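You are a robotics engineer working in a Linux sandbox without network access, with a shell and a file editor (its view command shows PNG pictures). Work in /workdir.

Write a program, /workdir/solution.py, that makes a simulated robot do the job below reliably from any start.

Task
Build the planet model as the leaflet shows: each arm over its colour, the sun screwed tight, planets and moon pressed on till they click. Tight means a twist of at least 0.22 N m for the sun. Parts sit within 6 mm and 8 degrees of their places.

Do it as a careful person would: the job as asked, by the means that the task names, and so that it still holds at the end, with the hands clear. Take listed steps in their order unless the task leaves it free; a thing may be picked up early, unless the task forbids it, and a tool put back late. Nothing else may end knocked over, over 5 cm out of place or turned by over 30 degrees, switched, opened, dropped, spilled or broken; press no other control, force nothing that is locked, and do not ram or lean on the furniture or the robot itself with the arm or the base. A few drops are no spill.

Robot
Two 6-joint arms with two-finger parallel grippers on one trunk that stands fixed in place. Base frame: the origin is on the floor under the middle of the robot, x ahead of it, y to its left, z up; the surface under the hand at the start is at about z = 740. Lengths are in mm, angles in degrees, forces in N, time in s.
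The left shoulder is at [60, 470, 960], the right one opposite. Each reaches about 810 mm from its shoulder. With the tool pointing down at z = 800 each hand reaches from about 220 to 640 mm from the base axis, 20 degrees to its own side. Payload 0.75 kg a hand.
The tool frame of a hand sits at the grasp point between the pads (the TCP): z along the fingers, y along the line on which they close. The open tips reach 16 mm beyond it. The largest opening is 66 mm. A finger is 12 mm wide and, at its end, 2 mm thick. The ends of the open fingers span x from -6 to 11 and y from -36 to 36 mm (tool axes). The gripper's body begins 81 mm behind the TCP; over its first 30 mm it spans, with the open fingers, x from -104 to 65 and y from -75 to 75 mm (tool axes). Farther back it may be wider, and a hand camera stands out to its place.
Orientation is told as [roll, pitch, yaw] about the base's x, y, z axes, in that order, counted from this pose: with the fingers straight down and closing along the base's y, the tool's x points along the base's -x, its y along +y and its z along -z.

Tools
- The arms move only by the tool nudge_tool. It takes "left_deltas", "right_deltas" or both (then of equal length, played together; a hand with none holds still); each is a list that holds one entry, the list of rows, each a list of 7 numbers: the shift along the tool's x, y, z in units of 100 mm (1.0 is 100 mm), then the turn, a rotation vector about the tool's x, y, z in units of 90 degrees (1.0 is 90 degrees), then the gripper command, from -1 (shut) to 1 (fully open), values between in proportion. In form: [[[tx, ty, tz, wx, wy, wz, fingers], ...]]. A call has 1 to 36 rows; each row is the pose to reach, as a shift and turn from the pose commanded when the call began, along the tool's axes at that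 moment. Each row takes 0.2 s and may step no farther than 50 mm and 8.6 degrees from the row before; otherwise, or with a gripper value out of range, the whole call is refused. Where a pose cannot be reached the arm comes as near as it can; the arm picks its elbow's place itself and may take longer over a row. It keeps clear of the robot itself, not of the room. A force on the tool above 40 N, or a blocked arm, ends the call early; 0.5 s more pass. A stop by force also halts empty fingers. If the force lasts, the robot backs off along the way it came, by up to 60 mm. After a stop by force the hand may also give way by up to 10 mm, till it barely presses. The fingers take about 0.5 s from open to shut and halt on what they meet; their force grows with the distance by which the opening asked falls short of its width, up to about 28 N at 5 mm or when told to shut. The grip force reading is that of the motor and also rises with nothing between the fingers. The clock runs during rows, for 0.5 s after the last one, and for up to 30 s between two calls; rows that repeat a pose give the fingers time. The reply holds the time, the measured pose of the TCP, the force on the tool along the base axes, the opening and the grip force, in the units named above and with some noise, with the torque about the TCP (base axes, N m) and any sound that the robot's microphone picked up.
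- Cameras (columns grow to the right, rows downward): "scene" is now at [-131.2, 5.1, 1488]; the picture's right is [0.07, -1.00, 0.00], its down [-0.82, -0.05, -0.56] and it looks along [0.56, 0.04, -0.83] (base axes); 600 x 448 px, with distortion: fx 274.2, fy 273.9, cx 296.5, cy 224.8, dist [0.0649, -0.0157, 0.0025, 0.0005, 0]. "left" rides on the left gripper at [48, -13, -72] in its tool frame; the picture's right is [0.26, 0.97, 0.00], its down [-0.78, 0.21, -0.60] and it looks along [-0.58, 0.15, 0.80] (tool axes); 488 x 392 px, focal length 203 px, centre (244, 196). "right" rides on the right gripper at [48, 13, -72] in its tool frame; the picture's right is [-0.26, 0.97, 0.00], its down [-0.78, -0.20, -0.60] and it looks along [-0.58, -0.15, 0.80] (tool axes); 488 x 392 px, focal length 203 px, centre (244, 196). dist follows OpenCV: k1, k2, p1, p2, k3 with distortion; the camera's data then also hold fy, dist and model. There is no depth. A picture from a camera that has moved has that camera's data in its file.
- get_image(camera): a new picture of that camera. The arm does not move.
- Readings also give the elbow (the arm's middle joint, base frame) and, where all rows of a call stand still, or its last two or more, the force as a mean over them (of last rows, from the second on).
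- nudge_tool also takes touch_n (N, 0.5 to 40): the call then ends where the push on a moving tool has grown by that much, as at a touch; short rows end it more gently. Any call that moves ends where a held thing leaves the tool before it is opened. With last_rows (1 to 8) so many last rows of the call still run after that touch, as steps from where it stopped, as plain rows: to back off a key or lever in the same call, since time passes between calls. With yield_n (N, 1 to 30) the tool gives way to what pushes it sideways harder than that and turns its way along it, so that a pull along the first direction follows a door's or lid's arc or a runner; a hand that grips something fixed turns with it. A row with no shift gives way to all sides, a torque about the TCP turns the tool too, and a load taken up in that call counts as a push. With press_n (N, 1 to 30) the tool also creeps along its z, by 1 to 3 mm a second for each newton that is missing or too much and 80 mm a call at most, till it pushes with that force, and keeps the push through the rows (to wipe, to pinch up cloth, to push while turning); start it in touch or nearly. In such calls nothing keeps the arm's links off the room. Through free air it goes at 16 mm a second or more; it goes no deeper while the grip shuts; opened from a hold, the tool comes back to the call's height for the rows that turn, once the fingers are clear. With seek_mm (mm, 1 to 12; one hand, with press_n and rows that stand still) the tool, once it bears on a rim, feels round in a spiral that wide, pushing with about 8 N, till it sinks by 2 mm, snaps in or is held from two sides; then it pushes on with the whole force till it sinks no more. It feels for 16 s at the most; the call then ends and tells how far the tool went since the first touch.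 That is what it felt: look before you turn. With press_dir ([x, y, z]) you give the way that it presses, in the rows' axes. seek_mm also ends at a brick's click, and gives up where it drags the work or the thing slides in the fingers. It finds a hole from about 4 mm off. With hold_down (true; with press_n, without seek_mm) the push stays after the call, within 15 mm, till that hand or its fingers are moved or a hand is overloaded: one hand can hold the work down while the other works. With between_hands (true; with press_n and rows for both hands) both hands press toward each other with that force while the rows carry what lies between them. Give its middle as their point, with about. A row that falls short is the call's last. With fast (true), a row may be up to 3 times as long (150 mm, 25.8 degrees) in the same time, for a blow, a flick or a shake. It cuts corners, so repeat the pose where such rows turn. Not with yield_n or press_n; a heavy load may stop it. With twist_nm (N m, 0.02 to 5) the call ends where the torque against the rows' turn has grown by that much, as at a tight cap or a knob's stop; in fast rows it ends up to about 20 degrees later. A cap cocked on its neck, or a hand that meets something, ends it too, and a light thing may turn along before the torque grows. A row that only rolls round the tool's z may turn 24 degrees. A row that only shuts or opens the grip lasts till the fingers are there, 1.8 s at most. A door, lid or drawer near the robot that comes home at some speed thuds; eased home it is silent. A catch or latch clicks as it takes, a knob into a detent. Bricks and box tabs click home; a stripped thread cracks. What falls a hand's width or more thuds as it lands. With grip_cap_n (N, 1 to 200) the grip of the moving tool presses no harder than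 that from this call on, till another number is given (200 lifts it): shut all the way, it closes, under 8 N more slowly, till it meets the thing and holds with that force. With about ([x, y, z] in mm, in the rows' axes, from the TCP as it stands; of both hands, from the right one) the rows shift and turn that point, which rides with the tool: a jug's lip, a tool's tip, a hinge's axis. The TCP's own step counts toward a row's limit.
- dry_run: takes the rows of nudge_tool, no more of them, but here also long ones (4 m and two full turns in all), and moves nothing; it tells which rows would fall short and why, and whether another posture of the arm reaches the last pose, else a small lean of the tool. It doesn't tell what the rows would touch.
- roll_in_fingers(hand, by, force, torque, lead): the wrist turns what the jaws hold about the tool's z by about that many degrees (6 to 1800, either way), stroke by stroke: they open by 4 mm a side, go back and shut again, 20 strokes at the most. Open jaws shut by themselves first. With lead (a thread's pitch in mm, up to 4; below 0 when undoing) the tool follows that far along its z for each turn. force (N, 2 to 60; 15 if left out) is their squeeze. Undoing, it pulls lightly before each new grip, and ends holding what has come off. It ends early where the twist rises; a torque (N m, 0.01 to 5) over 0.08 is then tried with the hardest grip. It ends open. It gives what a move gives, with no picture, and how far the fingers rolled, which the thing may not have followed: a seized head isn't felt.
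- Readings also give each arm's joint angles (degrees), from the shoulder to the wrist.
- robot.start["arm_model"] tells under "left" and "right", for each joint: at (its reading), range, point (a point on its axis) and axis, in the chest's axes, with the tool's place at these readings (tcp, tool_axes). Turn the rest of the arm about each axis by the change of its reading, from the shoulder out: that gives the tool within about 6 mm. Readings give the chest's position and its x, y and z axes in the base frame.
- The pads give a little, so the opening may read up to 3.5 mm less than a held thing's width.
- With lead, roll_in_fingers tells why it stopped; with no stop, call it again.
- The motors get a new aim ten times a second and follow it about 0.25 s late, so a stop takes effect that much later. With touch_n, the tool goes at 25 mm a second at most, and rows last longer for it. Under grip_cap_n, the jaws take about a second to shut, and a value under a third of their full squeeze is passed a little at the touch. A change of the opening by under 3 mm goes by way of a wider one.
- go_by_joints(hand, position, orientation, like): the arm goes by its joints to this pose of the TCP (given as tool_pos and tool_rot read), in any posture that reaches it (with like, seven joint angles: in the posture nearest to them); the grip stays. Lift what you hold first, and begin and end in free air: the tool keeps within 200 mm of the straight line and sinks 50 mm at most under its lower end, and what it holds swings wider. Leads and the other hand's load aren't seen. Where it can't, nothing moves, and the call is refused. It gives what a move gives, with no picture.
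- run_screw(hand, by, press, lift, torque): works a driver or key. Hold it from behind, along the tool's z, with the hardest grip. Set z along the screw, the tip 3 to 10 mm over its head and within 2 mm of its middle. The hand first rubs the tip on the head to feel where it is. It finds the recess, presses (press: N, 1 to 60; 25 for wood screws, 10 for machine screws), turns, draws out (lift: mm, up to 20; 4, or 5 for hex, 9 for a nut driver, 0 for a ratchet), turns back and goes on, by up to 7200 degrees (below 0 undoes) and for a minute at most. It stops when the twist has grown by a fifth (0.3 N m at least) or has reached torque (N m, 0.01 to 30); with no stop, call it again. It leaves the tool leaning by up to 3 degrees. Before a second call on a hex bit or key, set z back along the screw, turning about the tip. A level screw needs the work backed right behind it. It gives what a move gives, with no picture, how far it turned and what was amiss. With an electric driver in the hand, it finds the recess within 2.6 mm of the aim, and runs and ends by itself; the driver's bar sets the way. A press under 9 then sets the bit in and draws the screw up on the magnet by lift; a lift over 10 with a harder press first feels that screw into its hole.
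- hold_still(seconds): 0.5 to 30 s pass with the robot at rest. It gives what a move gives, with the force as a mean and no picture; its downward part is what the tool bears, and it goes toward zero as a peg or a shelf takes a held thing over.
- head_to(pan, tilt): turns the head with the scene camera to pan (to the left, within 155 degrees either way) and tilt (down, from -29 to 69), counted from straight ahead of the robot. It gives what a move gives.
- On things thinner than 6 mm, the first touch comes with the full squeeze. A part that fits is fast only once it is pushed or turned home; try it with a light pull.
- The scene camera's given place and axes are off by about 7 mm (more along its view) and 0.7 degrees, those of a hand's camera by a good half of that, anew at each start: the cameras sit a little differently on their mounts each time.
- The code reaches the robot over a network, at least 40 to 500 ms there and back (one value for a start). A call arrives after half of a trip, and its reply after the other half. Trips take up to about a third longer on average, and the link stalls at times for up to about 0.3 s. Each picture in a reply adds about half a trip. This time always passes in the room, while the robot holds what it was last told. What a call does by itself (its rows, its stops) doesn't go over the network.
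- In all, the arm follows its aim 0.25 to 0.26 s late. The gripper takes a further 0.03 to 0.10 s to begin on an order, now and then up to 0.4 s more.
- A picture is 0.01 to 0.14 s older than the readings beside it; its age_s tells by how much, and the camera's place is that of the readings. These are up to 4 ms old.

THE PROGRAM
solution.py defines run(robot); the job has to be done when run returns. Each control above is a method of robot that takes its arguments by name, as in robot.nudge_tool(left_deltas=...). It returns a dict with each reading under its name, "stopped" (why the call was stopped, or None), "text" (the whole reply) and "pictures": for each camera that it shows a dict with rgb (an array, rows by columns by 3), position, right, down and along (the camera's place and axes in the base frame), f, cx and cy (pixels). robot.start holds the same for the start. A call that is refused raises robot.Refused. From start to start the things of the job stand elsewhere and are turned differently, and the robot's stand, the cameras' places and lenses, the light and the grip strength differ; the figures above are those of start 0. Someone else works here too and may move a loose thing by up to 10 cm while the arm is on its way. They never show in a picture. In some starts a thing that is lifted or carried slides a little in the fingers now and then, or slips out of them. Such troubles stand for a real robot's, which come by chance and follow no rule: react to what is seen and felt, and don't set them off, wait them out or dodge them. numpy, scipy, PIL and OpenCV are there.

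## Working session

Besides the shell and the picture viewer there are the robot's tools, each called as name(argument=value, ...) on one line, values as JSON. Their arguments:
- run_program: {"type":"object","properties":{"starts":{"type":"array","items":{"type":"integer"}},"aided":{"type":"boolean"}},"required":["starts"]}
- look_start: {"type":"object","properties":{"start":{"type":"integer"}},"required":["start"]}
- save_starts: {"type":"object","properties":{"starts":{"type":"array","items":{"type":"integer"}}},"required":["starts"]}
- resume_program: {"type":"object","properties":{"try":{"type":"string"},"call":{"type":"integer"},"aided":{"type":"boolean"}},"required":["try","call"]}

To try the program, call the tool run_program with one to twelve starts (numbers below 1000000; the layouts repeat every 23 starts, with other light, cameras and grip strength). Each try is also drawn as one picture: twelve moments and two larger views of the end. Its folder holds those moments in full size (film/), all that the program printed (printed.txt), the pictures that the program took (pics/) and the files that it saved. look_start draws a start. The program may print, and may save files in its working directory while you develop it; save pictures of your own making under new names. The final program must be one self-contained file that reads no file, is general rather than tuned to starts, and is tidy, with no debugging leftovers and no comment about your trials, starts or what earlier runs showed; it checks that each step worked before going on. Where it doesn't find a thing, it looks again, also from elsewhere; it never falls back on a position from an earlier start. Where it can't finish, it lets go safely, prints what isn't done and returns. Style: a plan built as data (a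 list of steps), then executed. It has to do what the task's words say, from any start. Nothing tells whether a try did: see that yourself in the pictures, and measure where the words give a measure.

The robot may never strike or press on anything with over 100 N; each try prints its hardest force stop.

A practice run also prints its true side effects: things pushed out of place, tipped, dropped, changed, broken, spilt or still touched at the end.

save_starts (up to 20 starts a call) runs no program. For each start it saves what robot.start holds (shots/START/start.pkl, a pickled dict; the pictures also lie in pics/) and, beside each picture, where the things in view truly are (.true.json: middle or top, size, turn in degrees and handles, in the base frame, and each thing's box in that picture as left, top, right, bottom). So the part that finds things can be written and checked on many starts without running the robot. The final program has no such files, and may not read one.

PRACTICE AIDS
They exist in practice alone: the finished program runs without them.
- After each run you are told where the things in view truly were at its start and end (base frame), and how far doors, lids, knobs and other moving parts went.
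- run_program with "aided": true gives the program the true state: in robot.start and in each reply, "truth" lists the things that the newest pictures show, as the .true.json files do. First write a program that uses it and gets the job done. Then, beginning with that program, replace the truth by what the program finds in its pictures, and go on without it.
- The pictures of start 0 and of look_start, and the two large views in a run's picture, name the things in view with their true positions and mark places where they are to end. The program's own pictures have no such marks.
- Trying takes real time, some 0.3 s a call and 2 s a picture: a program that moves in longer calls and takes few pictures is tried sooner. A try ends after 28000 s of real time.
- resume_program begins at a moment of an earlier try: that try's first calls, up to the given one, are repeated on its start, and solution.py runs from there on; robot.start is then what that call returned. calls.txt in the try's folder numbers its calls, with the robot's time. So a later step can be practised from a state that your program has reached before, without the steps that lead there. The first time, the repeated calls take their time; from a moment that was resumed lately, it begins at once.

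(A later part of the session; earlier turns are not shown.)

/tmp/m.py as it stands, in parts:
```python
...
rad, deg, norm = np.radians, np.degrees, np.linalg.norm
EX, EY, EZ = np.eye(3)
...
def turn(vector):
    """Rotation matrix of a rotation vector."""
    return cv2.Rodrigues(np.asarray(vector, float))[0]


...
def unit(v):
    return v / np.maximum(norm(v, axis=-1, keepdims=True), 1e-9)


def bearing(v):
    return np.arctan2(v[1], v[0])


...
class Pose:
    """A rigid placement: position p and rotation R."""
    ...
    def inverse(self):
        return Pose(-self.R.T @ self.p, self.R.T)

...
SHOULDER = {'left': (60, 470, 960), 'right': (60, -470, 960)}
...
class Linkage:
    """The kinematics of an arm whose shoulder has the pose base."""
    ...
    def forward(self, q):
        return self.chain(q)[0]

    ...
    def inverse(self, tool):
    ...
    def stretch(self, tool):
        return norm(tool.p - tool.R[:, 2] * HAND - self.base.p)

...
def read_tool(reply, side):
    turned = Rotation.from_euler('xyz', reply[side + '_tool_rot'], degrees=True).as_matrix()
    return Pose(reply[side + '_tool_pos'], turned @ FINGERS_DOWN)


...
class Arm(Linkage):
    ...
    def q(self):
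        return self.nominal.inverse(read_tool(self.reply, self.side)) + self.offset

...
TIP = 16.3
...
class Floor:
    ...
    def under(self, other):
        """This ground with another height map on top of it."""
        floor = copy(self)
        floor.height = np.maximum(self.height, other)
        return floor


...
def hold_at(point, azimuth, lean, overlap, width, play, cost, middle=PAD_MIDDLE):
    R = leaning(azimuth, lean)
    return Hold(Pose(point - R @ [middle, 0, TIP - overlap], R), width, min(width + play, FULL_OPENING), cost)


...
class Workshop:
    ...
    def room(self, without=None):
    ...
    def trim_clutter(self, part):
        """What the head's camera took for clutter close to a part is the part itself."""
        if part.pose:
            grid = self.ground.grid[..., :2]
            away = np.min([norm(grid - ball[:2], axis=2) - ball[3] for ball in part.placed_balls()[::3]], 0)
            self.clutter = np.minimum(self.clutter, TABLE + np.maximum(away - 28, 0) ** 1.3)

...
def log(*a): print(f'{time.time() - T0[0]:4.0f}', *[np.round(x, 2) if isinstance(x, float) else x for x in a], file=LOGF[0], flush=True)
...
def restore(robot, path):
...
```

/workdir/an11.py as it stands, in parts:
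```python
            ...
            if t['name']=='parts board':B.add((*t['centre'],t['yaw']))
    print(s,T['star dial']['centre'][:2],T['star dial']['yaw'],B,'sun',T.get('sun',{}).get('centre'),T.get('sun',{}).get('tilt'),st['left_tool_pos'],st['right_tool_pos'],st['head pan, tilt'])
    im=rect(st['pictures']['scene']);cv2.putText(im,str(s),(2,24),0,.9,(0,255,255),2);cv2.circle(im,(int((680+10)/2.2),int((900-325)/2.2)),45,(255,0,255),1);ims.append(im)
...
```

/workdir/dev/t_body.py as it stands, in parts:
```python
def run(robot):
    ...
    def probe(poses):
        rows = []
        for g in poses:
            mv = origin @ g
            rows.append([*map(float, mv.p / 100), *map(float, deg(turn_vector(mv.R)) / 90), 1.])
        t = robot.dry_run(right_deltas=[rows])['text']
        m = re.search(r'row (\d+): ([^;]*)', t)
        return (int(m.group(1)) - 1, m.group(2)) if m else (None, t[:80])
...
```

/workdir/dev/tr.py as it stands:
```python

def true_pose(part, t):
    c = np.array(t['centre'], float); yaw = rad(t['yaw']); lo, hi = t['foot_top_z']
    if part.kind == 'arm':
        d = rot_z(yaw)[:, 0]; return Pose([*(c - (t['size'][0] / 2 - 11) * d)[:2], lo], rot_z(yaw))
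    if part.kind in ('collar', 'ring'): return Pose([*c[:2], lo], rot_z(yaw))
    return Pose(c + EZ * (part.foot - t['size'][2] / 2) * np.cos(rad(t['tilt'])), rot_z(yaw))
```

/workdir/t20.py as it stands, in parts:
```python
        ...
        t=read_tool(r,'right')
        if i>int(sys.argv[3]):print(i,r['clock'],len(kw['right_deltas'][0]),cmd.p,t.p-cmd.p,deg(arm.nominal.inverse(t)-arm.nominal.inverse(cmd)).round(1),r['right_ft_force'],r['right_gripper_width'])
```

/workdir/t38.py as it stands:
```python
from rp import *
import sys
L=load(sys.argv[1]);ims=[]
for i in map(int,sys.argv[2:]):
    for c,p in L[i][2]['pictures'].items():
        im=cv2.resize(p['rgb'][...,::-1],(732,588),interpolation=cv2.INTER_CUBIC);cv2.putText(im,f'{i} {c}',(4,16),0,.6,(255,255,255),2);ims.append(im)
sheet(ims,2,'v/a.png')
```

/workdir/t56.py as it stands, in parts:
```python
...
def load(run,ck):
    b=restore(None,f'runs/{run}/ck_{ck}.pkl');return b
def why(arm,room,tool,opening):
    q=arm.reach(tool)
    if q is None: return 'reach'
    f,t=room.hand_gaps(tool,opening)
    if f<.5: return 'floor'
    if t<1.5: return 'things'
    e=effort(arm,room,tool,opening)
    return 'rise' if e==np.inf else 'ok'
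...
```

```bash
cd /workdir; cat t56.py; cat > t66.py <<'EOF'
from rp import *
b=restore(None,'runs/038_start218/ck_588.pkl');L=load('038_start218')
print([(j['range']) for j in L[0][2]['arm_model']['right']['joints']] if 'joints' in L[0][2]['arm_model']['right'] else L[0][2]['arm_model']['right'])
for a in b.arms:
    print(a.side,deg(a.offset),a.base.p,norm(([658.3,-11.6]-a.base.p[:2])))
    for sh in (69.2,70,71,72):
        best=(0,)
        for el in np.arange(14,60,.25):
            for w in np.arange(-20,40,.25):
                t=a.forward(np.array([bearing([658.3,-11.6]-a.base.p[:2]),rad(sh),rad(el),0,rad(w),0]))
                p=t([7.5,0,TIP])
                if p[2]<759.5 and norm((p-a.base.p)[:2])>best[0]: best=(norm((p-a.base.p)[:2]),el,w,deg(np.arccos(-t.R[2,2])))
        print(sh,np.round(best,1))
print(max(r['right_joint angles'][1] for n,k,r in L if n=='nudge_tool'))
print([i for i,(n,k,r) in enumerate(L) if n=='get_image' and i>586])
EOF
python3 t66.py; python3 t38.py 038_start218 590 593 597 603
```

```text
import sys;sys.path[:0]=['/tmp','dev'];import m;from m import *;from fake import Fake
import glob
def load(run,ck):
    b=restore(None,f'runs/{run}/ck_{ck}.pkl');return b
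def why(arm,room,tool,opening):
    q=arm.reach(tool)
    if q is None: return 'reach'
    f,t=room.hand_gaps(tool,opening)
    if f<.5: return 'floor'
    if t<1.5: return 'things'
    e=effort(arm,room,tool,opening)
    return 'rise' if e==np.inf else 'ok'
from collections import Counter
if __name__=='__main__':
  for run,ck,name,p,yaw,R in (('034_start112',831,'blue arm',[477,71.4,752.9],4.4,0),('034_start112',831,'blue arm',[477,71.4,752.9],4.4,1),('034_start113',635,'orange arm',[387.7,219.7,751.9],129.9,0),('034_start113',635,'orange arm',[387.7,219.7,751.9],129.9,1),('034_start113',832,'brass collar',[370.7,199.7,749.8],-11,0)):
    b=load(run,ck);part=b.parts[name];part.pose=Pose(p,rot_z(rad(yaw))@part.rests[R]);room=b.room(part)
    print(name,R,'floor',room.floor(part.pose.p),part.bottom(part.pose))
    for arm in b.arms:
        print(arm.side,len(b.free_spots(part,arm)),Counter(why(arm,room,part.pose@h.tool,h.opening) for g in holds(part,False,True) for h in g))
        for g in holds(part,False,True):
            c,h=cheapest((effort(arm,room,part.pose@h.tool,h.opening),h) for h in g)
            if c<np.inf: print('   ',round(deg(np.arccos(-h.tool.R[2,2]))),round(deg(bearing(h.tool.R[:,1]))),round(c,1),best_target(arm,room,part,h,b.free_spots(part,arm))[0])
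{'at': [50.56, 9.59, 0.0, 83.09, 0.04, 87.9, 50.44], 'range': [[-175.0, 175.0], [-104.0, 70.0], [0.0, 0.0], [2.0, 178.0], [-175.0, 175.0], [-105.0, 126.0], [-175.0, 175.0]], 'point': [[60.0, -470.0, -48.0], [60.0, -470.0, 0.0], [60.0, -470.0, 0.0], [129.0, -386.1, 285.9], [256.0, -231.8, 276.6], [319.4, -154.6, 271.9], [318.7, -155.4, 167.2]], 'axis': [[0.0, 0.0, 1.0], [-0.7723, 0.6353, 0.0], [0.0, 0.0, 0.0], [-0.7723, 0.6353, 0.0], [0.6346, 0.7714, -0.0467], [-0.7723, 0.6353, 0.0007], [-0.0069, -0.0074, -0.9999]], 'slides': [False, False, False, False, False, False, False], 'tcp': [318.1, -156.1, 72.2], 'tool_axes': [[-1.0, -0.0013, 0.0061], [-0.0013, 1.0, -0.0074], [-0.0061, -0.0074, -1.0]]}
left [-1.71 -0.26  0.13  4.95 -0.47 -2.74] [ 59.94 467.56 959.71] 766.5694375088106
69.2 [753.7  49.   -0.8  62.3]
70 [756.6  48.5  -2.8  64. ]
71 [760.2  46.   -0.8  63.5]
72 [763.6  44.8  -1.8  64.8]
right [ 0.63  0.19  0.19 -2.13 -0.31 -0.48] [  60.05 -467.57  961.02] 752.1994186752388
69.2 [751.8  49.8  -1.   62.1]
70 [754.9  49.2  -3.   63.8]
71 [758.5  46.8  -1.   63.3]
72 [762.   45.5  -2.   64.6]
64.5
[588, 590, 592, 594, 596, 598, 600, 602, 604, 606]
```

View /workdir/v/a.png

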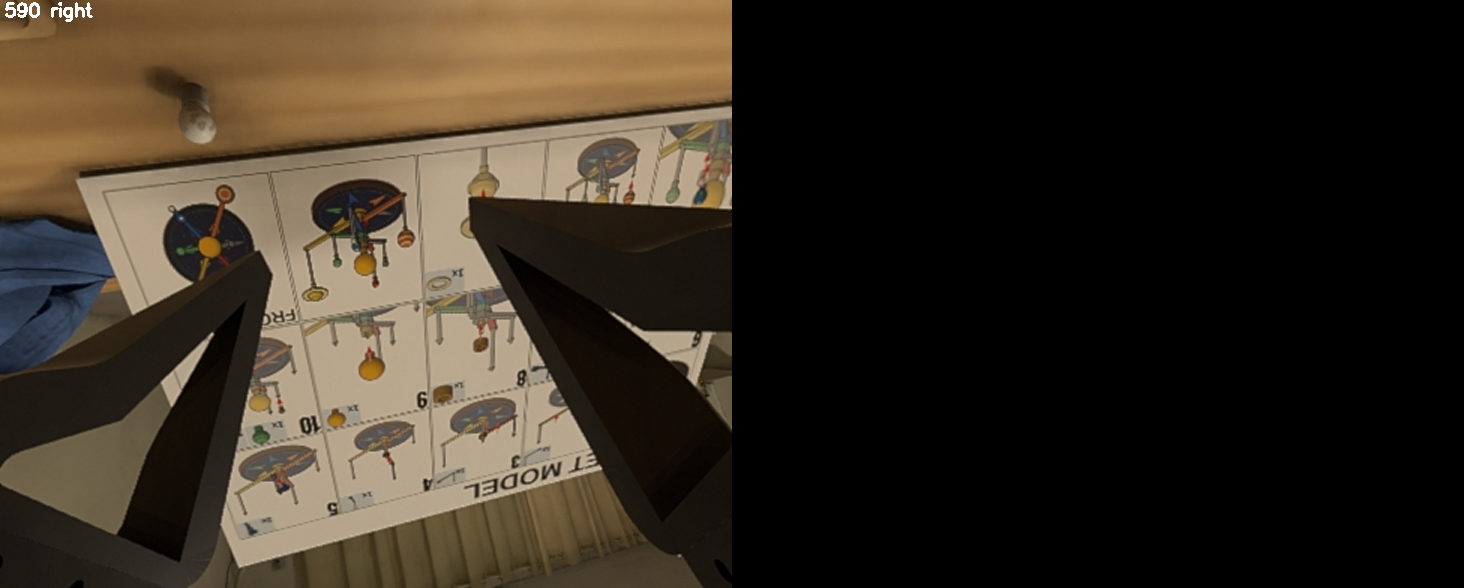

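```bash
cd /workdir; cat > t67.py <<'EOF'
from t56 import *
np.set_printoptions(precision=1,suppress=True)
b=load('038_start218',588);part=b.parts['white moon'];part.pose=Pose([658.3,-11.6,754.2]);b.trim_clutter(part);room=b.room(part);arm=b.arms[1]
inward=unit((arm.base.p-part.pose.p)*[1,1,0])
for lean in range(52,70,2):
    row=[]
    for angle in rad([45,35,25]):
        point=.87*part.radius*(EZ*np.cos(angle)-inward*np.sin(angle)*np.array(1));tool=hold_at(point,bearing(-inward),rad(lean),0,0,0,0,7.5).tool+part.pose.p
        row.append((why(arm,room,tool,6.5),deg(arm.inverse(tool))[[1,2,4]].round(1).tolist(),round(arm.stretch(tool))))
    print(lean,row)
rng=np.random.default_rng(0);seen={}
for f in sorted(glob.glob('runs/03[6-8]_*')):
    k=int(f.split('start')[1])%23
    if k in seen: continue
    ck=min(glob.glob(f+'/ck_*.pkl'),key=lambda f:int(f.split('_')[-1][:-4]));c=restore(None,ck);seen[k]=c
tot=[]
for k,c in sorted(seen.items()):
    fl=c.ground.under(c.clutter);row=[]
    for p in c.parts.values():
        a=rng.uniform(0,7,2000);q=p.pose.p+rng.uniform(50,100,(2000,1))*np.c_[np.cos(a),np.sin(a),0*a];q=q[fl(q)<757]
        d=np.min([norm((q-x.base.p)[:,:2],axis=1) for x in c.arms],0)-(p.radius*.5 if p.foot else p.radius-3)
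        row.append([(d>t).mean() for t in (745,752,760,775)])
    tot.append(np.mean(row+[[0]*4],0))
print(np.round(100*np.mean(tot,0),2).tolist())
EOF
python3 t67.py
```

```text
52 [('reach', [73.7, 34.0, 20.3], 594), ('reach', [73.3, 34.8, 20.0], 593), ('reach', [72.8, 35.6, 19.6], 592)]
54 [('reach', [72.5, 37.7, 15.9], 590), ('reach', [72.1, 38.3, 15.6], 589), ('reach', [71.7, 39.1, 15.3], 588)]
56 [('reach', [71.7, 40.6, 11.8], 586), ('reach', [71.3, 41.2, 11.5], 585), ('reach', [71.0, 41.9, 11.2], 585)]
58 [('reach', [71.1, 43.1, 7.9], 583), ('reach', [70.8, 43.7, 7.6], 582), ('reach', [70.5, 44.3, 7.4], 581)]
60 [('reach', [70.8, 45.2, 4.1], 580), ('reach', [70.4, 45.7, 3.9], 579), ('reach', [70.1, 46.3, 3.6], 578)]
62 [('reach', [70.6, 47.0, 0.5], 577), ('reach', [70.3, 47.5, 0.3], 576), ('reach', [70.0, 48.0, 0.1], 575)]
64 [('reach', [70.5, 48.5, 2.9], 574), ('reach', [70.2, 49.0, 3.1], 574), ('reach', [69.9, 49.5, 3.4], 573)]
66 [('reach', [70.6, 49.7, 6.3], 572), ('reach', [70.4, 50.2, 6.5], 571), ('reach', [70.1, 50.7, 6.7], 570)]
68 [('reach', [70.9, 50.7, 9.5], 570), ('reach', [70.6, 51.2, 9.7], 570), ('reach', [70.3, 51.7, 10.0], 569)]
[0.91, 0.73, 0.55, 0.29]
```

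```bash
cd /workdir; f() { grep -v "   dip\|twist\|lower\|stroke" runs/038_start$1/log.txt | awk -v a=$2 -v b=$3 '$1>=a && $1<=b' | cut -c1-170; }; f 220 525 600; echo;  f 220 1470 1560; echo; f 221 270 600; echo; f 221 1850 2080
```

```text
 532   after [0.1 0.2 2. ] [-0.  -0.   0.5] 0.77 
 532 CHECKPOINT step 4 call 206
 532 plan red arm left 3.0 [-21.  29. 109.   1.  42.   8.] [-59.  51.  56.   1.  73. -60.] lean 0
 541   seen [-1.3 -0.8 -0.1] [0.2 0. ] 0.9 
 550   grip 21.1 [ 2.3 -0.6 20.2] [ 2.1 -0.5 19.7] [ 1.6 -0.4  8.7]
 555 TROUBLE the red arm slipped out of the fingers call 218 
 569 found red arm [416.5 318.8 746.1] [6.3 0. ] 0.94 
 569 plan red arm left 4.8 [-17.  32. 104. -15.  53. 137.] [-55.  46.  67. -15.  61.  71.] lean 15
 577   seen [ 0.1 -0.2 -0.3] [5.9 0. ] 0.91 
 582   grip 20.9 [ 4.6  0.9 18.8] [ 4.8  1.  18.5] [ 1.8 -0.6  5.2]
 587   held [-0.1  0.1 -0.1] [-0.3  1.2  0.1] 0.91 
 593   held [0.1 0.  0. ] [-0.2  0.  -0. ] 0.9 
 593   dial 80 [ 0.3 -0.1  0. ] -0.0

1475   grip 13.2 [ 3.1  0.5 11.4] [ 3.2  0.  11. ] [2.2 1.9 7.2]
1478   held [ 0.2 -0.1  0.1] [ 0.  -1.3 -0. ] 0.58 
1483 TROUBLE the right hand did not get where it was sent call 609 
1483   held [-0.1  0.  -0. ] [ 0.  -0.1 -0. ] 0.56 
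1504   held [0.1 0.3 0.1] [-0.  -0.1 -0. ] 0.59 
1514   down [-0.  -0.7 -1.5] [ 0.9 -0.6 -1.1] [ 1.3  0.6 10.5]
1517 plan grey planet right 1.4 [ -5.  32. 104.  -7.  37.  37.] [ 60.  47.  48.   2.  78. -15.] lean 8
1522   seen [ 0.1 -0.  -1.8] [-21.5   0. ] 0.85 
1531   grip 13.2 [ 2.9  0.2 11.1] [ 2.9  0.1 10.8] [ 0.6 -0.6  7.6]
1536   held [ 0.1 -0.2  0.1] [ 0. -1. -0.] 0.55 
1543   held [-0. -0. -0.] [-0.  -0.2 -0. ] 0.53 
1543   dial 0 [ -46.  -106.    -0.1] 0.0
1545   held [0.1 0.1 0.1] [ 0.  -0.5  0. ] 0.6 
1545   dial 12 [  7.7 110.8  -0.1] 5.0
1545   pin [-0.4 -1.3  0. ] 0.4 

 273   seen [-0.7  1.4 -1. ] [-98.9   0. ] 0.95 
 278   grip 21.1 [ 3.2  0.  18.2] [ 3.5  0.1 17.6] [ 1.9 -0.7  8.6]
 283   held [-0.  0. -0.] [ 0.1 -0.1  0. ] 0.83 
 295   held [ 0.1 -0.   0.1] [ 0.1 -0.2  0. ] 0.83 
 309   down [ 0.2 -0.1 -0.2] [ 0.3 -0.9 -1. ] [-1.6  2.1 13.5]
 313 plan orange planet right 3.9 [ 55.  64.  39.   3.  70. -21.] [ 52.  26. 114.  -9.  35.  55.] lean 8
 325   seen [-0.7 -0.8  1.2] [0. 0.] 0.62 
 331   grip 38.1 [3.7 0.2 9.5] [4.  0.3 9. ] [-1.3 -1.3  4. ]
 336   held [-0.6  0.1 -0.1] [ 0.  0. -0.] 0.61 
 341   held [-0.1  0.   0.1] [ 0.  0. -0.] 0.52 
 349   down [-0.7 -0.8 -0.4] [ 0.9  0.3 -0.9] [ 0.  -0.1  7.1]
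 352 CHECKPOINT step 1 call 125
 353 slide left 1.0 [-45.  61.  40.  11.  51. -23.] [-67.  33.  95.  36.  33. -67.]
 359   dial 75 [ 1.7 -0.9  0. ] -0.08
 370   slid 9.5 [-3.  -0.2  0.4] [10.2 -8.4 -2.9]
 375   dial 72 [-0.3  0.2  0. ] 0.34
 475 calibrated 28 [0.5 0.7 0.7 0.8] [403.4   9.6 760.4] -177.15
 475 TROUBLE the dial is not at its site call 175 
 476 slide left 1.0 [-53.  55.  46.  -0.  78. -26.] [-60.  44.  67.  -0.  68. -33.]
 485   dial 150 [ 0.8 -0.6  0. ] -0.08
 492   slid 10.1 [-4.3 -1.8  0.1] [11.4 -8.1 -0.4]
 497   dial 145 [-0.  1.  0.] -1.11
 598 calibrated 42 [0.6 0.7 0.8 0.9] [321.2   8.7 760.4] -178.29
 598 CHECKPOINT step 2 call 225
 598 plan yellow arm left 3.4 [-14.  27. 114.  -1.  39. -44.] [-61.  47.  69.  -0.  64.  28.] lean 0

1857      push [-1.6  0.6 -9.2] [-1.8  0.4  9.8] False
1857    peck [-1.  0.] [-1.6  0.6 -9.2] [-1.8  0.4  9.8] False 
1861   held [0.  0.1 0. ] [-0.   0.3  0. ] 0.47 
1881      push [-0.2  0.2 -2. ] [-1.3 -1.1  7.3] False
1885      push [-0.3 -0.  -2.2] [ 3.3  3.5 15. ] False
1885    peck [1.2 0. ] [-0.3 -0.  -2.2] [ 3.3  3.5 15. ] False 
1889   held [-0. -0. -0.] [-0.  -0.1 -0. ] 0.45 
1906      push [-1.1 -0.9 -8.9] [0.5 1.2 9.9] False
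1909      push [-1.2 -0.9 -9.1] [ 3.5  4.5 15.1] False
1909    peck [ 0.  -1.5] [-1.2 -0.9 -9.1] [ 3.5  4.5 15.1] False 
1914   held [0. 0. 0.] [-0.  -0.1  0. ] 0.45 
1939      push [-1.9  1.1 -9. ] [ 0.   2.2 12. ] False
1942      push [-2.1  1.  -9. ] [ 1.2  2.5 12.3] False
1946      push [-2.1  0.9 -9.1] [-1.1  0.5 15.3] False
1946    peck [0.  1.5] [-2.1  0.9 -9.1] [-1.1  0.5 15.3] False 
1950   held [ 0. -0. -0.] [0.  0.4 0. ] 0.47 
1972      push [-0.7  0.8 -9. ] [-1.5  0.  11.7] False
1972    peck [-1.8 -0.8] [-0.7  0.8 -9. ] [-1.5  0.  11.7] False 
1975   held [0. 0. 0.] [-0.   0.1  0. ] 0.48 
1986      push [ 0.   0.4 -2.4] [2.1 2.5 9.3] False
1990      push [ 0.3  0.1 -2.3] [1.3 1.  9.9] False
1990    peck [1.5 1.2] [ 0.3  0.1 -2.3] [1.3 1.  9.9] False 
1994   held [-0.  -0.1 -0. ] [-0.  -0.2 -0. ] 0.47 
1994 TROUBLE the red planet does not go on call 857 
1999   held [0.  0.1 0. ] [-0.  -0.2  0. ] 0.5 
2009   held [0.3 0.2 0.2] [0.  0.2 0. ] 0.44 
2021   down [ 0.2  0.6 -1.8] [ 1.   0.2 -0.6] [-0.2  0.7  5.8]
2025 plan red planet right 1.5 [ 41.  28. 113.  12.  36. -72.] [51. 28. 81. -0. 63.  3.] lean 8
2033   seen [-2.3  3.8  0.2] [-106.2    0. ] 0.86 
2038   grip 15.2 [2.7 0.5 9.3] [2.5 0.4 8.8] [ 1.2  0.6 12. ]
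2043   held [0.3 0.2 0.2] [ 0. -1. -0.] 0.65 
2048   held [0.1 0.  0.1] [ 0.  -0.5 -0. ] 0.61 
2048   dial 75 [-0. -0.  0.] 0.04
2050   held [-0.6 -0.1  1. ] [ 0.1  1.  -0. ] 0.68 
2051   dial 78 [-0.3 -0.   0. ] -0.02
2051   pin [-0.3  1.  -0.2] 0.53 
2069    peck [0. 0.] [ 0.6 -0.6 -7.5] [0.5 1.8 7.5] True 
2074   after [-0.1 -0.2 -0.1] [0. 0. 0.] 0.73 
2074 CHECKPOINT step 17 call 896
2074 plan planet ring right 0.9 [ 26.  46.  77.   0.  58. -19.] [ 60.  12. 106.   0.  63.  15.] lean 0
```

```bash
cd /workdir; grep -v "   dip\|twist\|lower\|stroke" runs/038_start221/log.txt | awk '$1>=1790 && $1<=1860' | cut -c1-170;  grep -v "   dip\|twist\|lower\|stroke" runs/038_start220/log.txt | awk '$1>=1455 && $1<=1480' | cut -c1-170; cat > t68.py <<'EOF'
from rp import *
L=load('038_start220')
for i in range(603,613):
    n,k,r=L[i]
    if n=='nudge_tool': print(i,len(k.get('right_deltas',[[]])[0]),r['right_joint angles'],r['right_tool_pos'],r['right_ft_force'],r['stopped'],r['text'][:260].replace('\n',' | '))
L=load('038_start221');print([i for i,(n,k,r) in enumerate(L) if n=='get_image' and 790<i<880])
EOF
python3 t68.py
```

```text
1794   seen [ 0.6  0.1 -0.6] [0. 0.] 0.83 
1800   grip 15.4 [ 2.2 -0.4 10.1] [ 2.9  0.4 10.5] [-0.1  0.3 11.1]
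1806   held [-0.8  0.1 -1. ] [ -0.  -11.1   0. ] 0.48 
1810   held [ 0.1 -0.   0. ] [-0.  -0.1  0. ] 0.47 
1810   dial 54 [-0.  -0.9  0. ] 0.0
1813   held [-0.  -0.1 -0. ] [-0.  -0.1  0. ] 0.43 
1813   dial 50 [0.1 0.3 0. ] 0.07
1813   pin [-0.4  0.2  0. ] 0.45 
1833      push [ 0.8  0.4 -2. ] [ 1.4  2.5 11.3] False
1836      push [ 0.9  0.4 -2.1] [ 1.1  1.6 13. ] False
1836    peck [0. 0.] [ 0.9  0.4 -2.1] [ 1.1  1.6 13. ] False 
1839   held [-0. -0. -0.] [ 0.  -0.2 -0. ] 0.44 
1857      push [-1.6  0.6 -9.2] [-1.8  0.4  9.8] False
1857    peck [-1.  0.] [-1.6  0.6 -9.2] [-1.8  0.4  9.8] False 
1457   after [ 0.1  0.2 -0. ] [0. 0. 0.] 0.64 
1457 CHECKPOINT step 11 call 595
1457 plan grey planet right 1.4 [33. 59. 49. -4. 66. 35.] [ 60.  47.  48.   2.  78. -15.] lean 8
1465   seen [-0.2  0.4 -0.4] [0. 0.] 0.83 
1475   grip 13.2 [ 3.1  0.5 11.4] [ 3.2  0.  11. ] [2.2 1.9 7.2]
1478   held [ 0.2 -0.1  0.1] [ 0.  -1.3 -0. ] 0.58 
603 9 [32.6, 59.0, 0.0, 49.6, -3.9, 65.7, 36.7] [565.5, -161.4, 769.4] [0.9, 1.0, 1.0] None clock: 1062.0 | left_tool_pos: [299.6, 514.9, 1053.9] | left_tool_rot: [0.2, -5.3, 6.6] | left_ft_force: [-0.2, 0.1, 0.5] | left_torque: [0.0, -0.02, 0.02] | left_gripper_width: 29.7 | left_grasp_force: 0.1 | left_joint angles: [-10.8, -25.3, 0.0, 116.0, 0.2, 84.0, -4.2] | le
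604 10 [32.7, 59.4, 0.0, 48.0, -4.1, 66.9, 36.6] [567.6, -160.2, 772.9] [-0.6, -0.1, 1.5] None clock: 1064.5 | left_tool_pos: [299.6, 514.9, 1053.9] | left_tool_rot: [0.2, -5.3, 6.6] | left_ft_force: [0.0, 0.8, 0.0] | left_torque: [0.01, -0.01, -0.03] | left_gripper_width: 29.7 | left_grasp_force: 0.1 | left_joint angles: [-10.8, -25.3, 0.0, 116.0, 0.2, 84.0, -4.2] | l
605 2 [32.6, 59.4, 0.0, 48.1, -3.7, 66.8, 36.6] [567.7, -159.8, 772.5] [2.2, 1.9, 7.2] None clock: 1065.7 | left_tool_pos: [299.6, 514.9, 1053.9] | left_tool_rot: [0.2, -5.3, 6.6] | left_ft_force: [-0.2, -0.3, 0.7] | left_mean force: [-0.17, 0.13, -0.05] | left_torque: [0.01, -0.01, 0.0] | left_gripper_width: 29.7 | left_grasp_force: 0.0 | left_joint angles: [-10.8,
606 4 [32.5, 58.7, 0.0, 47.2, -3.8, 68.7, 36.6] [567.9, -160.8, 784.2] [-0.2, 0.5, -3.1] None clock: 1067.1 | left_tool_pos: [299.6, 514.9, 1053.9] | left_tool_rot: [0.2, -5.3, 6.6] | left_ft_force: [-0.4, -0.5, 0.5] | left_torque: [0.02, 0.05, -0.01] | left_gripper_width: 29.7 | left_grasp_force: 0.0 | left_joint angles: [-10.8, -25.3, 0.0, 116.0, 0.2, 84.0, -4.2] | 
607 6 [32.5, 56.4, 0.0, 44.7, -3.7, 73.7, 36.4] [568.6, -160.2, 819.6] [1.2, 1.2, -3.0] None clock: 1068.8 | left_tool_pos: [299.6, 514.9, 1053.9] | left_tool_rot: [0.2, -5.3, 6.6] | left_ft_force: [0.4, -0.4, 0.0] | left_mean force: [-0.2, 0.05, 0.02] | left_torque: [0.01, -0.03, 0.02] | left_gripper_width: 29.7 | left_grasp_force: 0.1 | left_joint angles: [-10.8, -
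609 17 [60.6, 50.9, 0.0, 23.4, 0.1, 98.3, 3.6] [346.8, 39.7, 985.8] [-0.9, -1.3, -0.1] None clock: 1073.0 | left_tool_pos: [299.6, 514.9, 1053.9] | left_tool_rot: [0.2, -5.3, 6.6] | left_ft_force: [-0.2, 0.0, 0.8] | left_mean force: [0.2, -0.05, -0.02] | left_torque: [0.02, -0.01, -0.02] | left_gripper_width: 29.7 | left_grasp_force: 0.1 | left_joint angles: [-10.8,
611 29 [-11.0, -25.3, 0.0, 115.4, 1.4, 84.9, 1.2] [299.6, -511.4, 1057.3] [4.5, -0.6, 3.3] None clock: 1081.3 | left_tool_pos: [299.6, 514.9, 1053.9] | left_tool_rot: [0.2, -5.3, 6.6] | left_ft_force: [-1.2, 0.7, -1.0] | left_mean force: [-0.17, 0.46, 0.41] | left_torque: [0.0, -0.03, -0.02] | left_gripper_width: 29.7 | left_grasp_force: 0.0 | left_joint angles: [-10.8,
612 3 [-16.5, -29.4, 0.0, 111.6, -1.3, 80.5, -4.3] [309.1, -548.4, 1100.2] [1.4, 0.4, -3.0] None clock: 1082.7 | left_tool_pos: [299.6, 514.9, 1053.9] | left_tool_rot: [0.2, -5.3, 6.6] | left_ft_force: [0.0, 0.0, 0.4] | left_torque: [0.0, 0.01, 0.01] | left_gripper_width: 29.7 | left_grasp_force: 0.0 | left_joint angles: [-10.8, -25.3, 0.0, 116.0, 0.2, 84.0, -4.2] | left
[798, 807, 817, 826, 839, 850, 857, 859, 861, 872, 875]
```

```bash
cd /workdir; cat > t68.py <<'EOF'
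from rp import *
L=load('038_start220');a=Linkage(Pose(SHOULDER['right']))
i=609;n,k,r=L[i];p0=read_tool(L[607][2],'right')
for row in k['right_deltas'][0]:
    P=p0@Pose(np.array(row[:3])*100,turn(rad(np.array(row[3:6])*90)));print(P.p,deg(a.inverse(P)),round(a.stretch(P)))
print([l for l in r['text'].split('\n') if not l.startswith('left')])
EOF
python3 t68.py
```

```text
[ 569.33 -159.53  839.48] [32.55 55.68 42.28 -3.65 76.98 36.25] 584
[ 569.23 -159.33  859.47] [32.56 55.   39.76 -3.57 80.29 36.08] 587
[ 569.01 -159.48  879.65] [32.57 54.44 36.97 -3.57 83.63 35.84] 591
[ 567.92 -160.13  899.85] [32.58 53.91 34.15 -3.57 86.98 35.6 ] 594
[ 552.51 -137.04  905.49] [35.09 53.76 33.34 -3.07 87.91 32.65] 595
[ 536.01 -114.77  911.19] [37.6  53.61 32.53 -2.57 88.84 29.71] 596
[518.47 -93.38 916.96] [40.1  53.46 31.7  -2.08 89.78 26.77] 596
[499.93 -72.91 922.78] [42.6  53.3  30.87 -1.58 90.72 23.83] 597
[480.44 -53.42 928.66] [45.1  53.15 30.02 -1.08 91.67 20.89] 598
[460.06 -34.95 934.6 ] [47.59 53.01 29.16 -0.58 92.63 17.95] 599
[438.85 -17.56 940.59] [50.09 52.86 28.29 -0.08 93.59 15.02] 599
[416.85  -1.27 946.64] [52.58 52.72 27.39  0.42 94.57 12.09] 600
[394.13  13.87 952.73] [55.06 52.58 26.48  0.92 95.55  9.17] 601
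[370.76  27.83 958.87] [57.55 52.46 25.55  1.41 96.55  6.24] 601
[346.79  40.58 965.06] [60.03 52.34 24.58  1.91 97.55  3.32] 602
[346.79  40.58 965.06] [60.03 52.34 24.58  1.91 97.55  3.32] 602
[346.79  40.58 965.06] [60.03 52.34 24.58  1.91 97.55  3.32] 602
['clock: 1073.0', 'right_tool_pos: [346.8, 39.7, 985.8]', 'right_tool_rot: [0.6, -7.4, 57.0]', 'right_ft_force: [-0.9, -1.3, -0.1]', 'right_mean force: [-2.02, -3.51, -0.99]', 'right_torque: [-0.03, -0.02, -0.03]', 'right_gripper_width: 13.2', 'right_grasp_force: 33.2', 'right_joint angles: [60.6, 50.9, 0.0, 23.4, 0.1, 98.3, 3.6]', 'right_elbow: [194.0, -234.0, 1103.2]', "right joints allow a turn about the tool's z of: [170.0, -170.0]", 'chest position: [-0.2, -0.1, 959.9]', 'chest axes: [[1.0, 0.0, 0.0], [0.0, 1.0, 0.0], [0.0, 0.0, 1.0]]', 'head pan, tilt: [0.0, 48.1]']
```

```bash
cd /workdir; cat > t69.py <<'EOF'
from t56 import *
np.set_printoptions(precision=1,suppress=True)
O=[]
for f in sorted(glob.glob('runs/03[6-8]_*')):
    ck=[l.split()[-1] for l in open(f+'/log.txt') if 'step 2 ' in l][0];c=restore(None,f'{f}/ck_{ck}.pkl');O+=[deg(a.offset) for a in c.arms]
print(np.percentile(O,[0,10,50,90,100],axis=0))
EOF
python3 t69.py; grep -h "drag \| touch \|dragged" runs/03[3-8]*/log.txt | cut -c1-130 | tail -30
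```

```text
[[-2.3 -0.5 -0.7 -4.8 -2.6 -4.2]
 [-1.5 -0.3 -0.3 -3.  -1.5 -2.8]
 [ 0.2  0.1 -0.  -0.2 -0.2 -0.2]
 [ 1.   0.3  0.3  3.3  1.4  2.1]
 [ 1.7  0.5  0.5  6.6  3.9  4.3]]
 576 drag green arm left -10.41 [-13.  67.  48.  -0.  15.   0.]
 598   touch [ 1.3 -1.8 -2.2] [-3.7  0.7  5.6]
 601   dragged [-43.3   5.5  -2.1] [ 7.7 -2.3  1.3] [err [47.1 -5.5 -0.1] tilt 0]
1661 drag orange planet left -5.17 [-39.  69.  43.   0.  12.  -0.]
1687   touch [ 2.6 -2.4  6.2] [-6.6  7.   1.8]
1690   dragged [-24.3  19.    1.4] [ 4.7 -7.5 -2.3] [err [ 23.4 -25.5  -1.4] tilt 55]
1794 drag orange planet left -7.26 [-39.  69.  44.   1.   9.  -0.]
1814   touch [ 3.6 -2.5  5.3] [-1.7  3.   1.6]
1817   dragged [-21.8  18.5   4.3] [ 2.3 -5.5 -1.4] [err [ 12.9 -18.8  -0.6] tilt 55]
1458 drag green planet right -11.58 [35. 68. 39. -0. 38.  0.]
 422 drag white moon left -11.79 [-56.  66.  37.   0.  59.  -0.]
 657 drag green arm left -10.36 [-13.  68.  47.  -0.  16.   0.]
 682   touch [ 3.  -1.8 -1.6] [-9.9  2.3  6.9]
 686   dragged [-41.8   5.8  -1.6] [ 8.2 -3.5  0.5] 
2006 drag orange planet left -7.32 [-39.  69.  44.   0.   9.  -0.]
2033   touch [ 2.3 -1.3  0.8] [-3.7  4.1  1.6]
2035   dragged [-23.9  20.2  -0. ] [ 2.4 -6.1 -0.5] 
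1487 drag white moon right -11.15 [30. 68. 44.  0. 25. -0.]
```

```bash
cd /workdir; ls; ls src; wc -l src/*; cat build.sh; cat final.py; diff -r src /tmp/src_038 && echo same
```

```text
an1.py
an10.py
an11.py
an12.py
an2.py
an3.py
an4.py
an5.py
an6.py
an7.py
an8.py
an9.py
build.sh
crop.py
dev
ds.py
final.py
fitgmm.py
lay.py
ls_truth.py
mont.py
pics
plot_layouts.py
recal.py
rp.py
runs
shots
sim.py
solution.py
src
start0
sub.py
t1.py
t10.py
t11.py
t12.py
t13.py
t14.py
t15.py
t16.py
t17.py
t18.py
t19.py
t2.py
t20.py
t21.py
t22.py
t23.py
t24.py
t25.py
t26.py
t27.py
t28.py
t29.py
t3.py
t30.py
t31.py
t32.py
t33.py
t34.py
t35.py
t36.py
t37.py
t38.py
t39.py
t4.py
t40.py
t41.py
t42.py
t43.py
t44.py
t45.py
t46.py
t47.py
t48.py
t49.py
t5.py
t50.py
t51.py
t52.py
t53.py
t54.py
t55.py
t56.py
t57.py
t58.py
t6.py
t60.py
t61.py
t62.py
t63.py
t64.py
t65.py
t66.py
t67.py
t68.py
t69.py
t7.py
t8.py
t9.py
tl.py
v
10_geometry.py
20_arm.py
30_view.py
40_parts.py
50_world.py
55_sight.py
60_holds.py
70_shop.py
80_build.py
90_plan.py
   168 src/10_geometry.py
   189 src/20_arm.py
   206 src/30_view.py
   113 src/40_parts.py
   150 src/50_world.py
   385 src/55_sight.py
   108 src/60_holds.py
   225 src/70_shop.py
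   607 src/80_build.py
    54 src/90_plan.py
  2205 total
#!/bin/bash
cd /workdir
cat src/[1-9]*.py dev/tr.py dev/log.py "$@" > /tmp/m.py
cat src/[1-9]*.py dev/tr.py dev/log.py "$@" dev/rec.py > solution.py
# builds the final program: the sources without the development hooks
import ast,glob,re,sys
s=''.join(open(f).read() for f in sorted(glob.glob('/workdir/src/[1-9]*.py')))
lines=s.split('\n');drop=set()
for node in ast.walk(ast.parse(s)):
    if isinstance(node,ast.Expr) and isinstance(node.value,ast.Call) and getattr(node.value.func,'id','') in('log','keep','checkpoint'):
        drop|=set(range(node.lineno-1,node.end_lineno))
s='\n'.join(l for i,l in enumerate(lines) if i not in drop)
for a,b in (("def run(robot, builder=None, first=0):\n    builder = builder or Builder(robot)\n    for k, step in list(enumerate(PLAN))[first:]:","def run(robot):\n    builder = Builder(robot)\n    for k, step in enumerate(PLAN):"),):
    assert s.count(a)==1;s=s.replace(a,b)
ast.parse(s);assert not re.search(r'truth|\blog\(',s.replace('np.log(',''))
open(sys.argv[1],'w').write(s.rstrip()+'\n')
same
```

```bash
cd /workdir; grep -n "def draw_near" -A70 src/*.py | cut -d- -f2- | head -130
```

```text
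src/80_build.py:199:    def draw_near(self, part):
200-        """Bears on a part with the fingertips and drags it toward the shoulder; a ball rolls under them."""
201-        room, options = self.room(part), []
202-        opening, stroke = (part.radius, 1.6 * part.radius) if part.foot else (0, 45)
203-        for arm, lean, angle in product(self.arms, rad(np.arange(40 * self.far(part), 62, 2)), rad([35, 25, 15])):
204-            inward = unit((arm.base.p - part.pose.p) * [1, 1, 0])
205-            if part.foot:
206-                point = .87 * part.radius * (EZ * np.cos(angle) - inward * np.sin(angle))
207-            else:
208-                hub = part.solids[0] @ part.pose.R.T
209-                point = np.r_[hub.mean(0)[:2], hub[:, 2].max()] + inward * (part.radius - 10 * angle) * (not part.lying)
210-            tool = hold_at(point, bearing(-inward), lean, 0, 0, 0, 0, FINGERTIP[:, 0].max()).tool
211-            options.append((effort(arm, room, tool + part.pose.p, opening) ** .5 - 20 * angle, arm, tool, inward))
212-        cost, arm, tool, inward = cheapest(options)
213-        if cost == np.inf:
214-            raise Trouble(f'the {part.name} is out of reach')
215-        log('drag', part.name, arm.side, cost, deg(arm.inverse(tool + part.pose.p)).round())
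216-        views = self.side_view(arm, part, tool + part.pose.p)
217-        arm.opening = opening
218-        self.travel(arm, arm.inverse(tool + part.pose.p + EZ * 45))
219-        pose, merit = examine(part, part.pose, views + [arm.view()], self.ground, 1.5)
220-        log('  seen', pose.p - part.pose.p, merit, truth_gap(self, part, pose))
221-        if merit > .3 and norm(pose.p - part.pose.p) < 6:
222-            touch = tool + pose.p
223-            self.reach_down(arm, touch + EZ * 5, (2, 2, 2))
224-            arm.lower(touch.p[2] - 4, 3)
225-            log('  touch', arm.tool.p - touch.p, arm.force)
226-            arm.glide(arm.tool + inward * stroke, 4, force=3 * inward - 4 * EZ, hold=1)
227-            log('  dragged', arm.tool.p - touch.p, arm.force, truth_gap(self, part, pose))
228-            arm.glide(arm.tool + EZ * 50, hold=2)
229-        self.search(part)
230-
231-    def put_down(self, arm, target=None):
232-        """Sets the held part down at a target, or wherever it can if the hand does not reach that."""
233-        part = arm.load
234-        for _ in range(3):
235-            if not target or arm.reach(target @ arm.held.inverse()) is None:
236-                target = self.aim(arm, [(cost + 2 * rise, pose + EZ * rise)
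237-                                        for cost, pose in self.free_spots(part, arm) for rise in (0, 5, 12)])
238-                if not target:
239-                    raise Trouble(f'there is no place to put the {part.name} down')
240-            self.travel(arm, arm.inverse(target @ arm.held.inverse() + EZ * 50))
241-            self.check_hold(arm)
242-            goal = target @ arm.held.inverse()
243-            if arm.reach(goal) is not None:
244-                break
245-        arm.glide(goal + EZ * 25)
246-        self.approach(arm, goal + EZ * 4, (4, 4, 1.5), 8)
247-        rise = part.bottom(target) - TABLE
248-        arm.lower(goal.p[2] - rise - 2.5, 2)
249-        log('  down', arm.tool.p - goal.p, deg(turn_vector(arm.tool.R @ goal.R.T)), arm.force)
250-        part.pose = Pose([*arm.tool(arm.held.p)[:2], target.p[2] - rise], target.R)
251-        self.let_go(arm, relax=False, play=20)
252-
253-    def in_the_way(self, balls, start, end):
254-        """Whether balls lie in the dial's way from start to end, or where the model will stand."""
255-        path = np.linspace(start[:2], end[:2], 20)
256-        model = [(*end[:2], 120)] + [(*end[:2] + r * rot_z(self.dial.yaw + k * np.pi / 3)[:2, 0], 35)
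257-                                     for k, name in enumerate(ARROWS)
258-                                     for r in np.linspace(60, self.parts[name + ' arm'].pins[-1][0], 4)]
259-        discs = np.vstack([np.c_[path, np.full(20, 112)], model])
260-        return (cdist(balls[:, :2], discs[:, :2]) - balls[:, 3:] - discs[:, 2]).min() < 0
261-
262-    def keep_out(self, balls):
263-        return self.in_the_way(balls, self.dial.p, self.site)
264-
265-    def choose_site(self):
266-        """The place in reach of both hands from above to which the dial slides with least ado."""
267-        floor, options = self.ground.under(self.clutter), []
268-        nearest = DECK[0][:, 0].max() + 22 - min(
269-            np.cos(self.dial.yaw + k * np.pi / 3) * self.parts[name + ' arm'].pins[-1][0]
```

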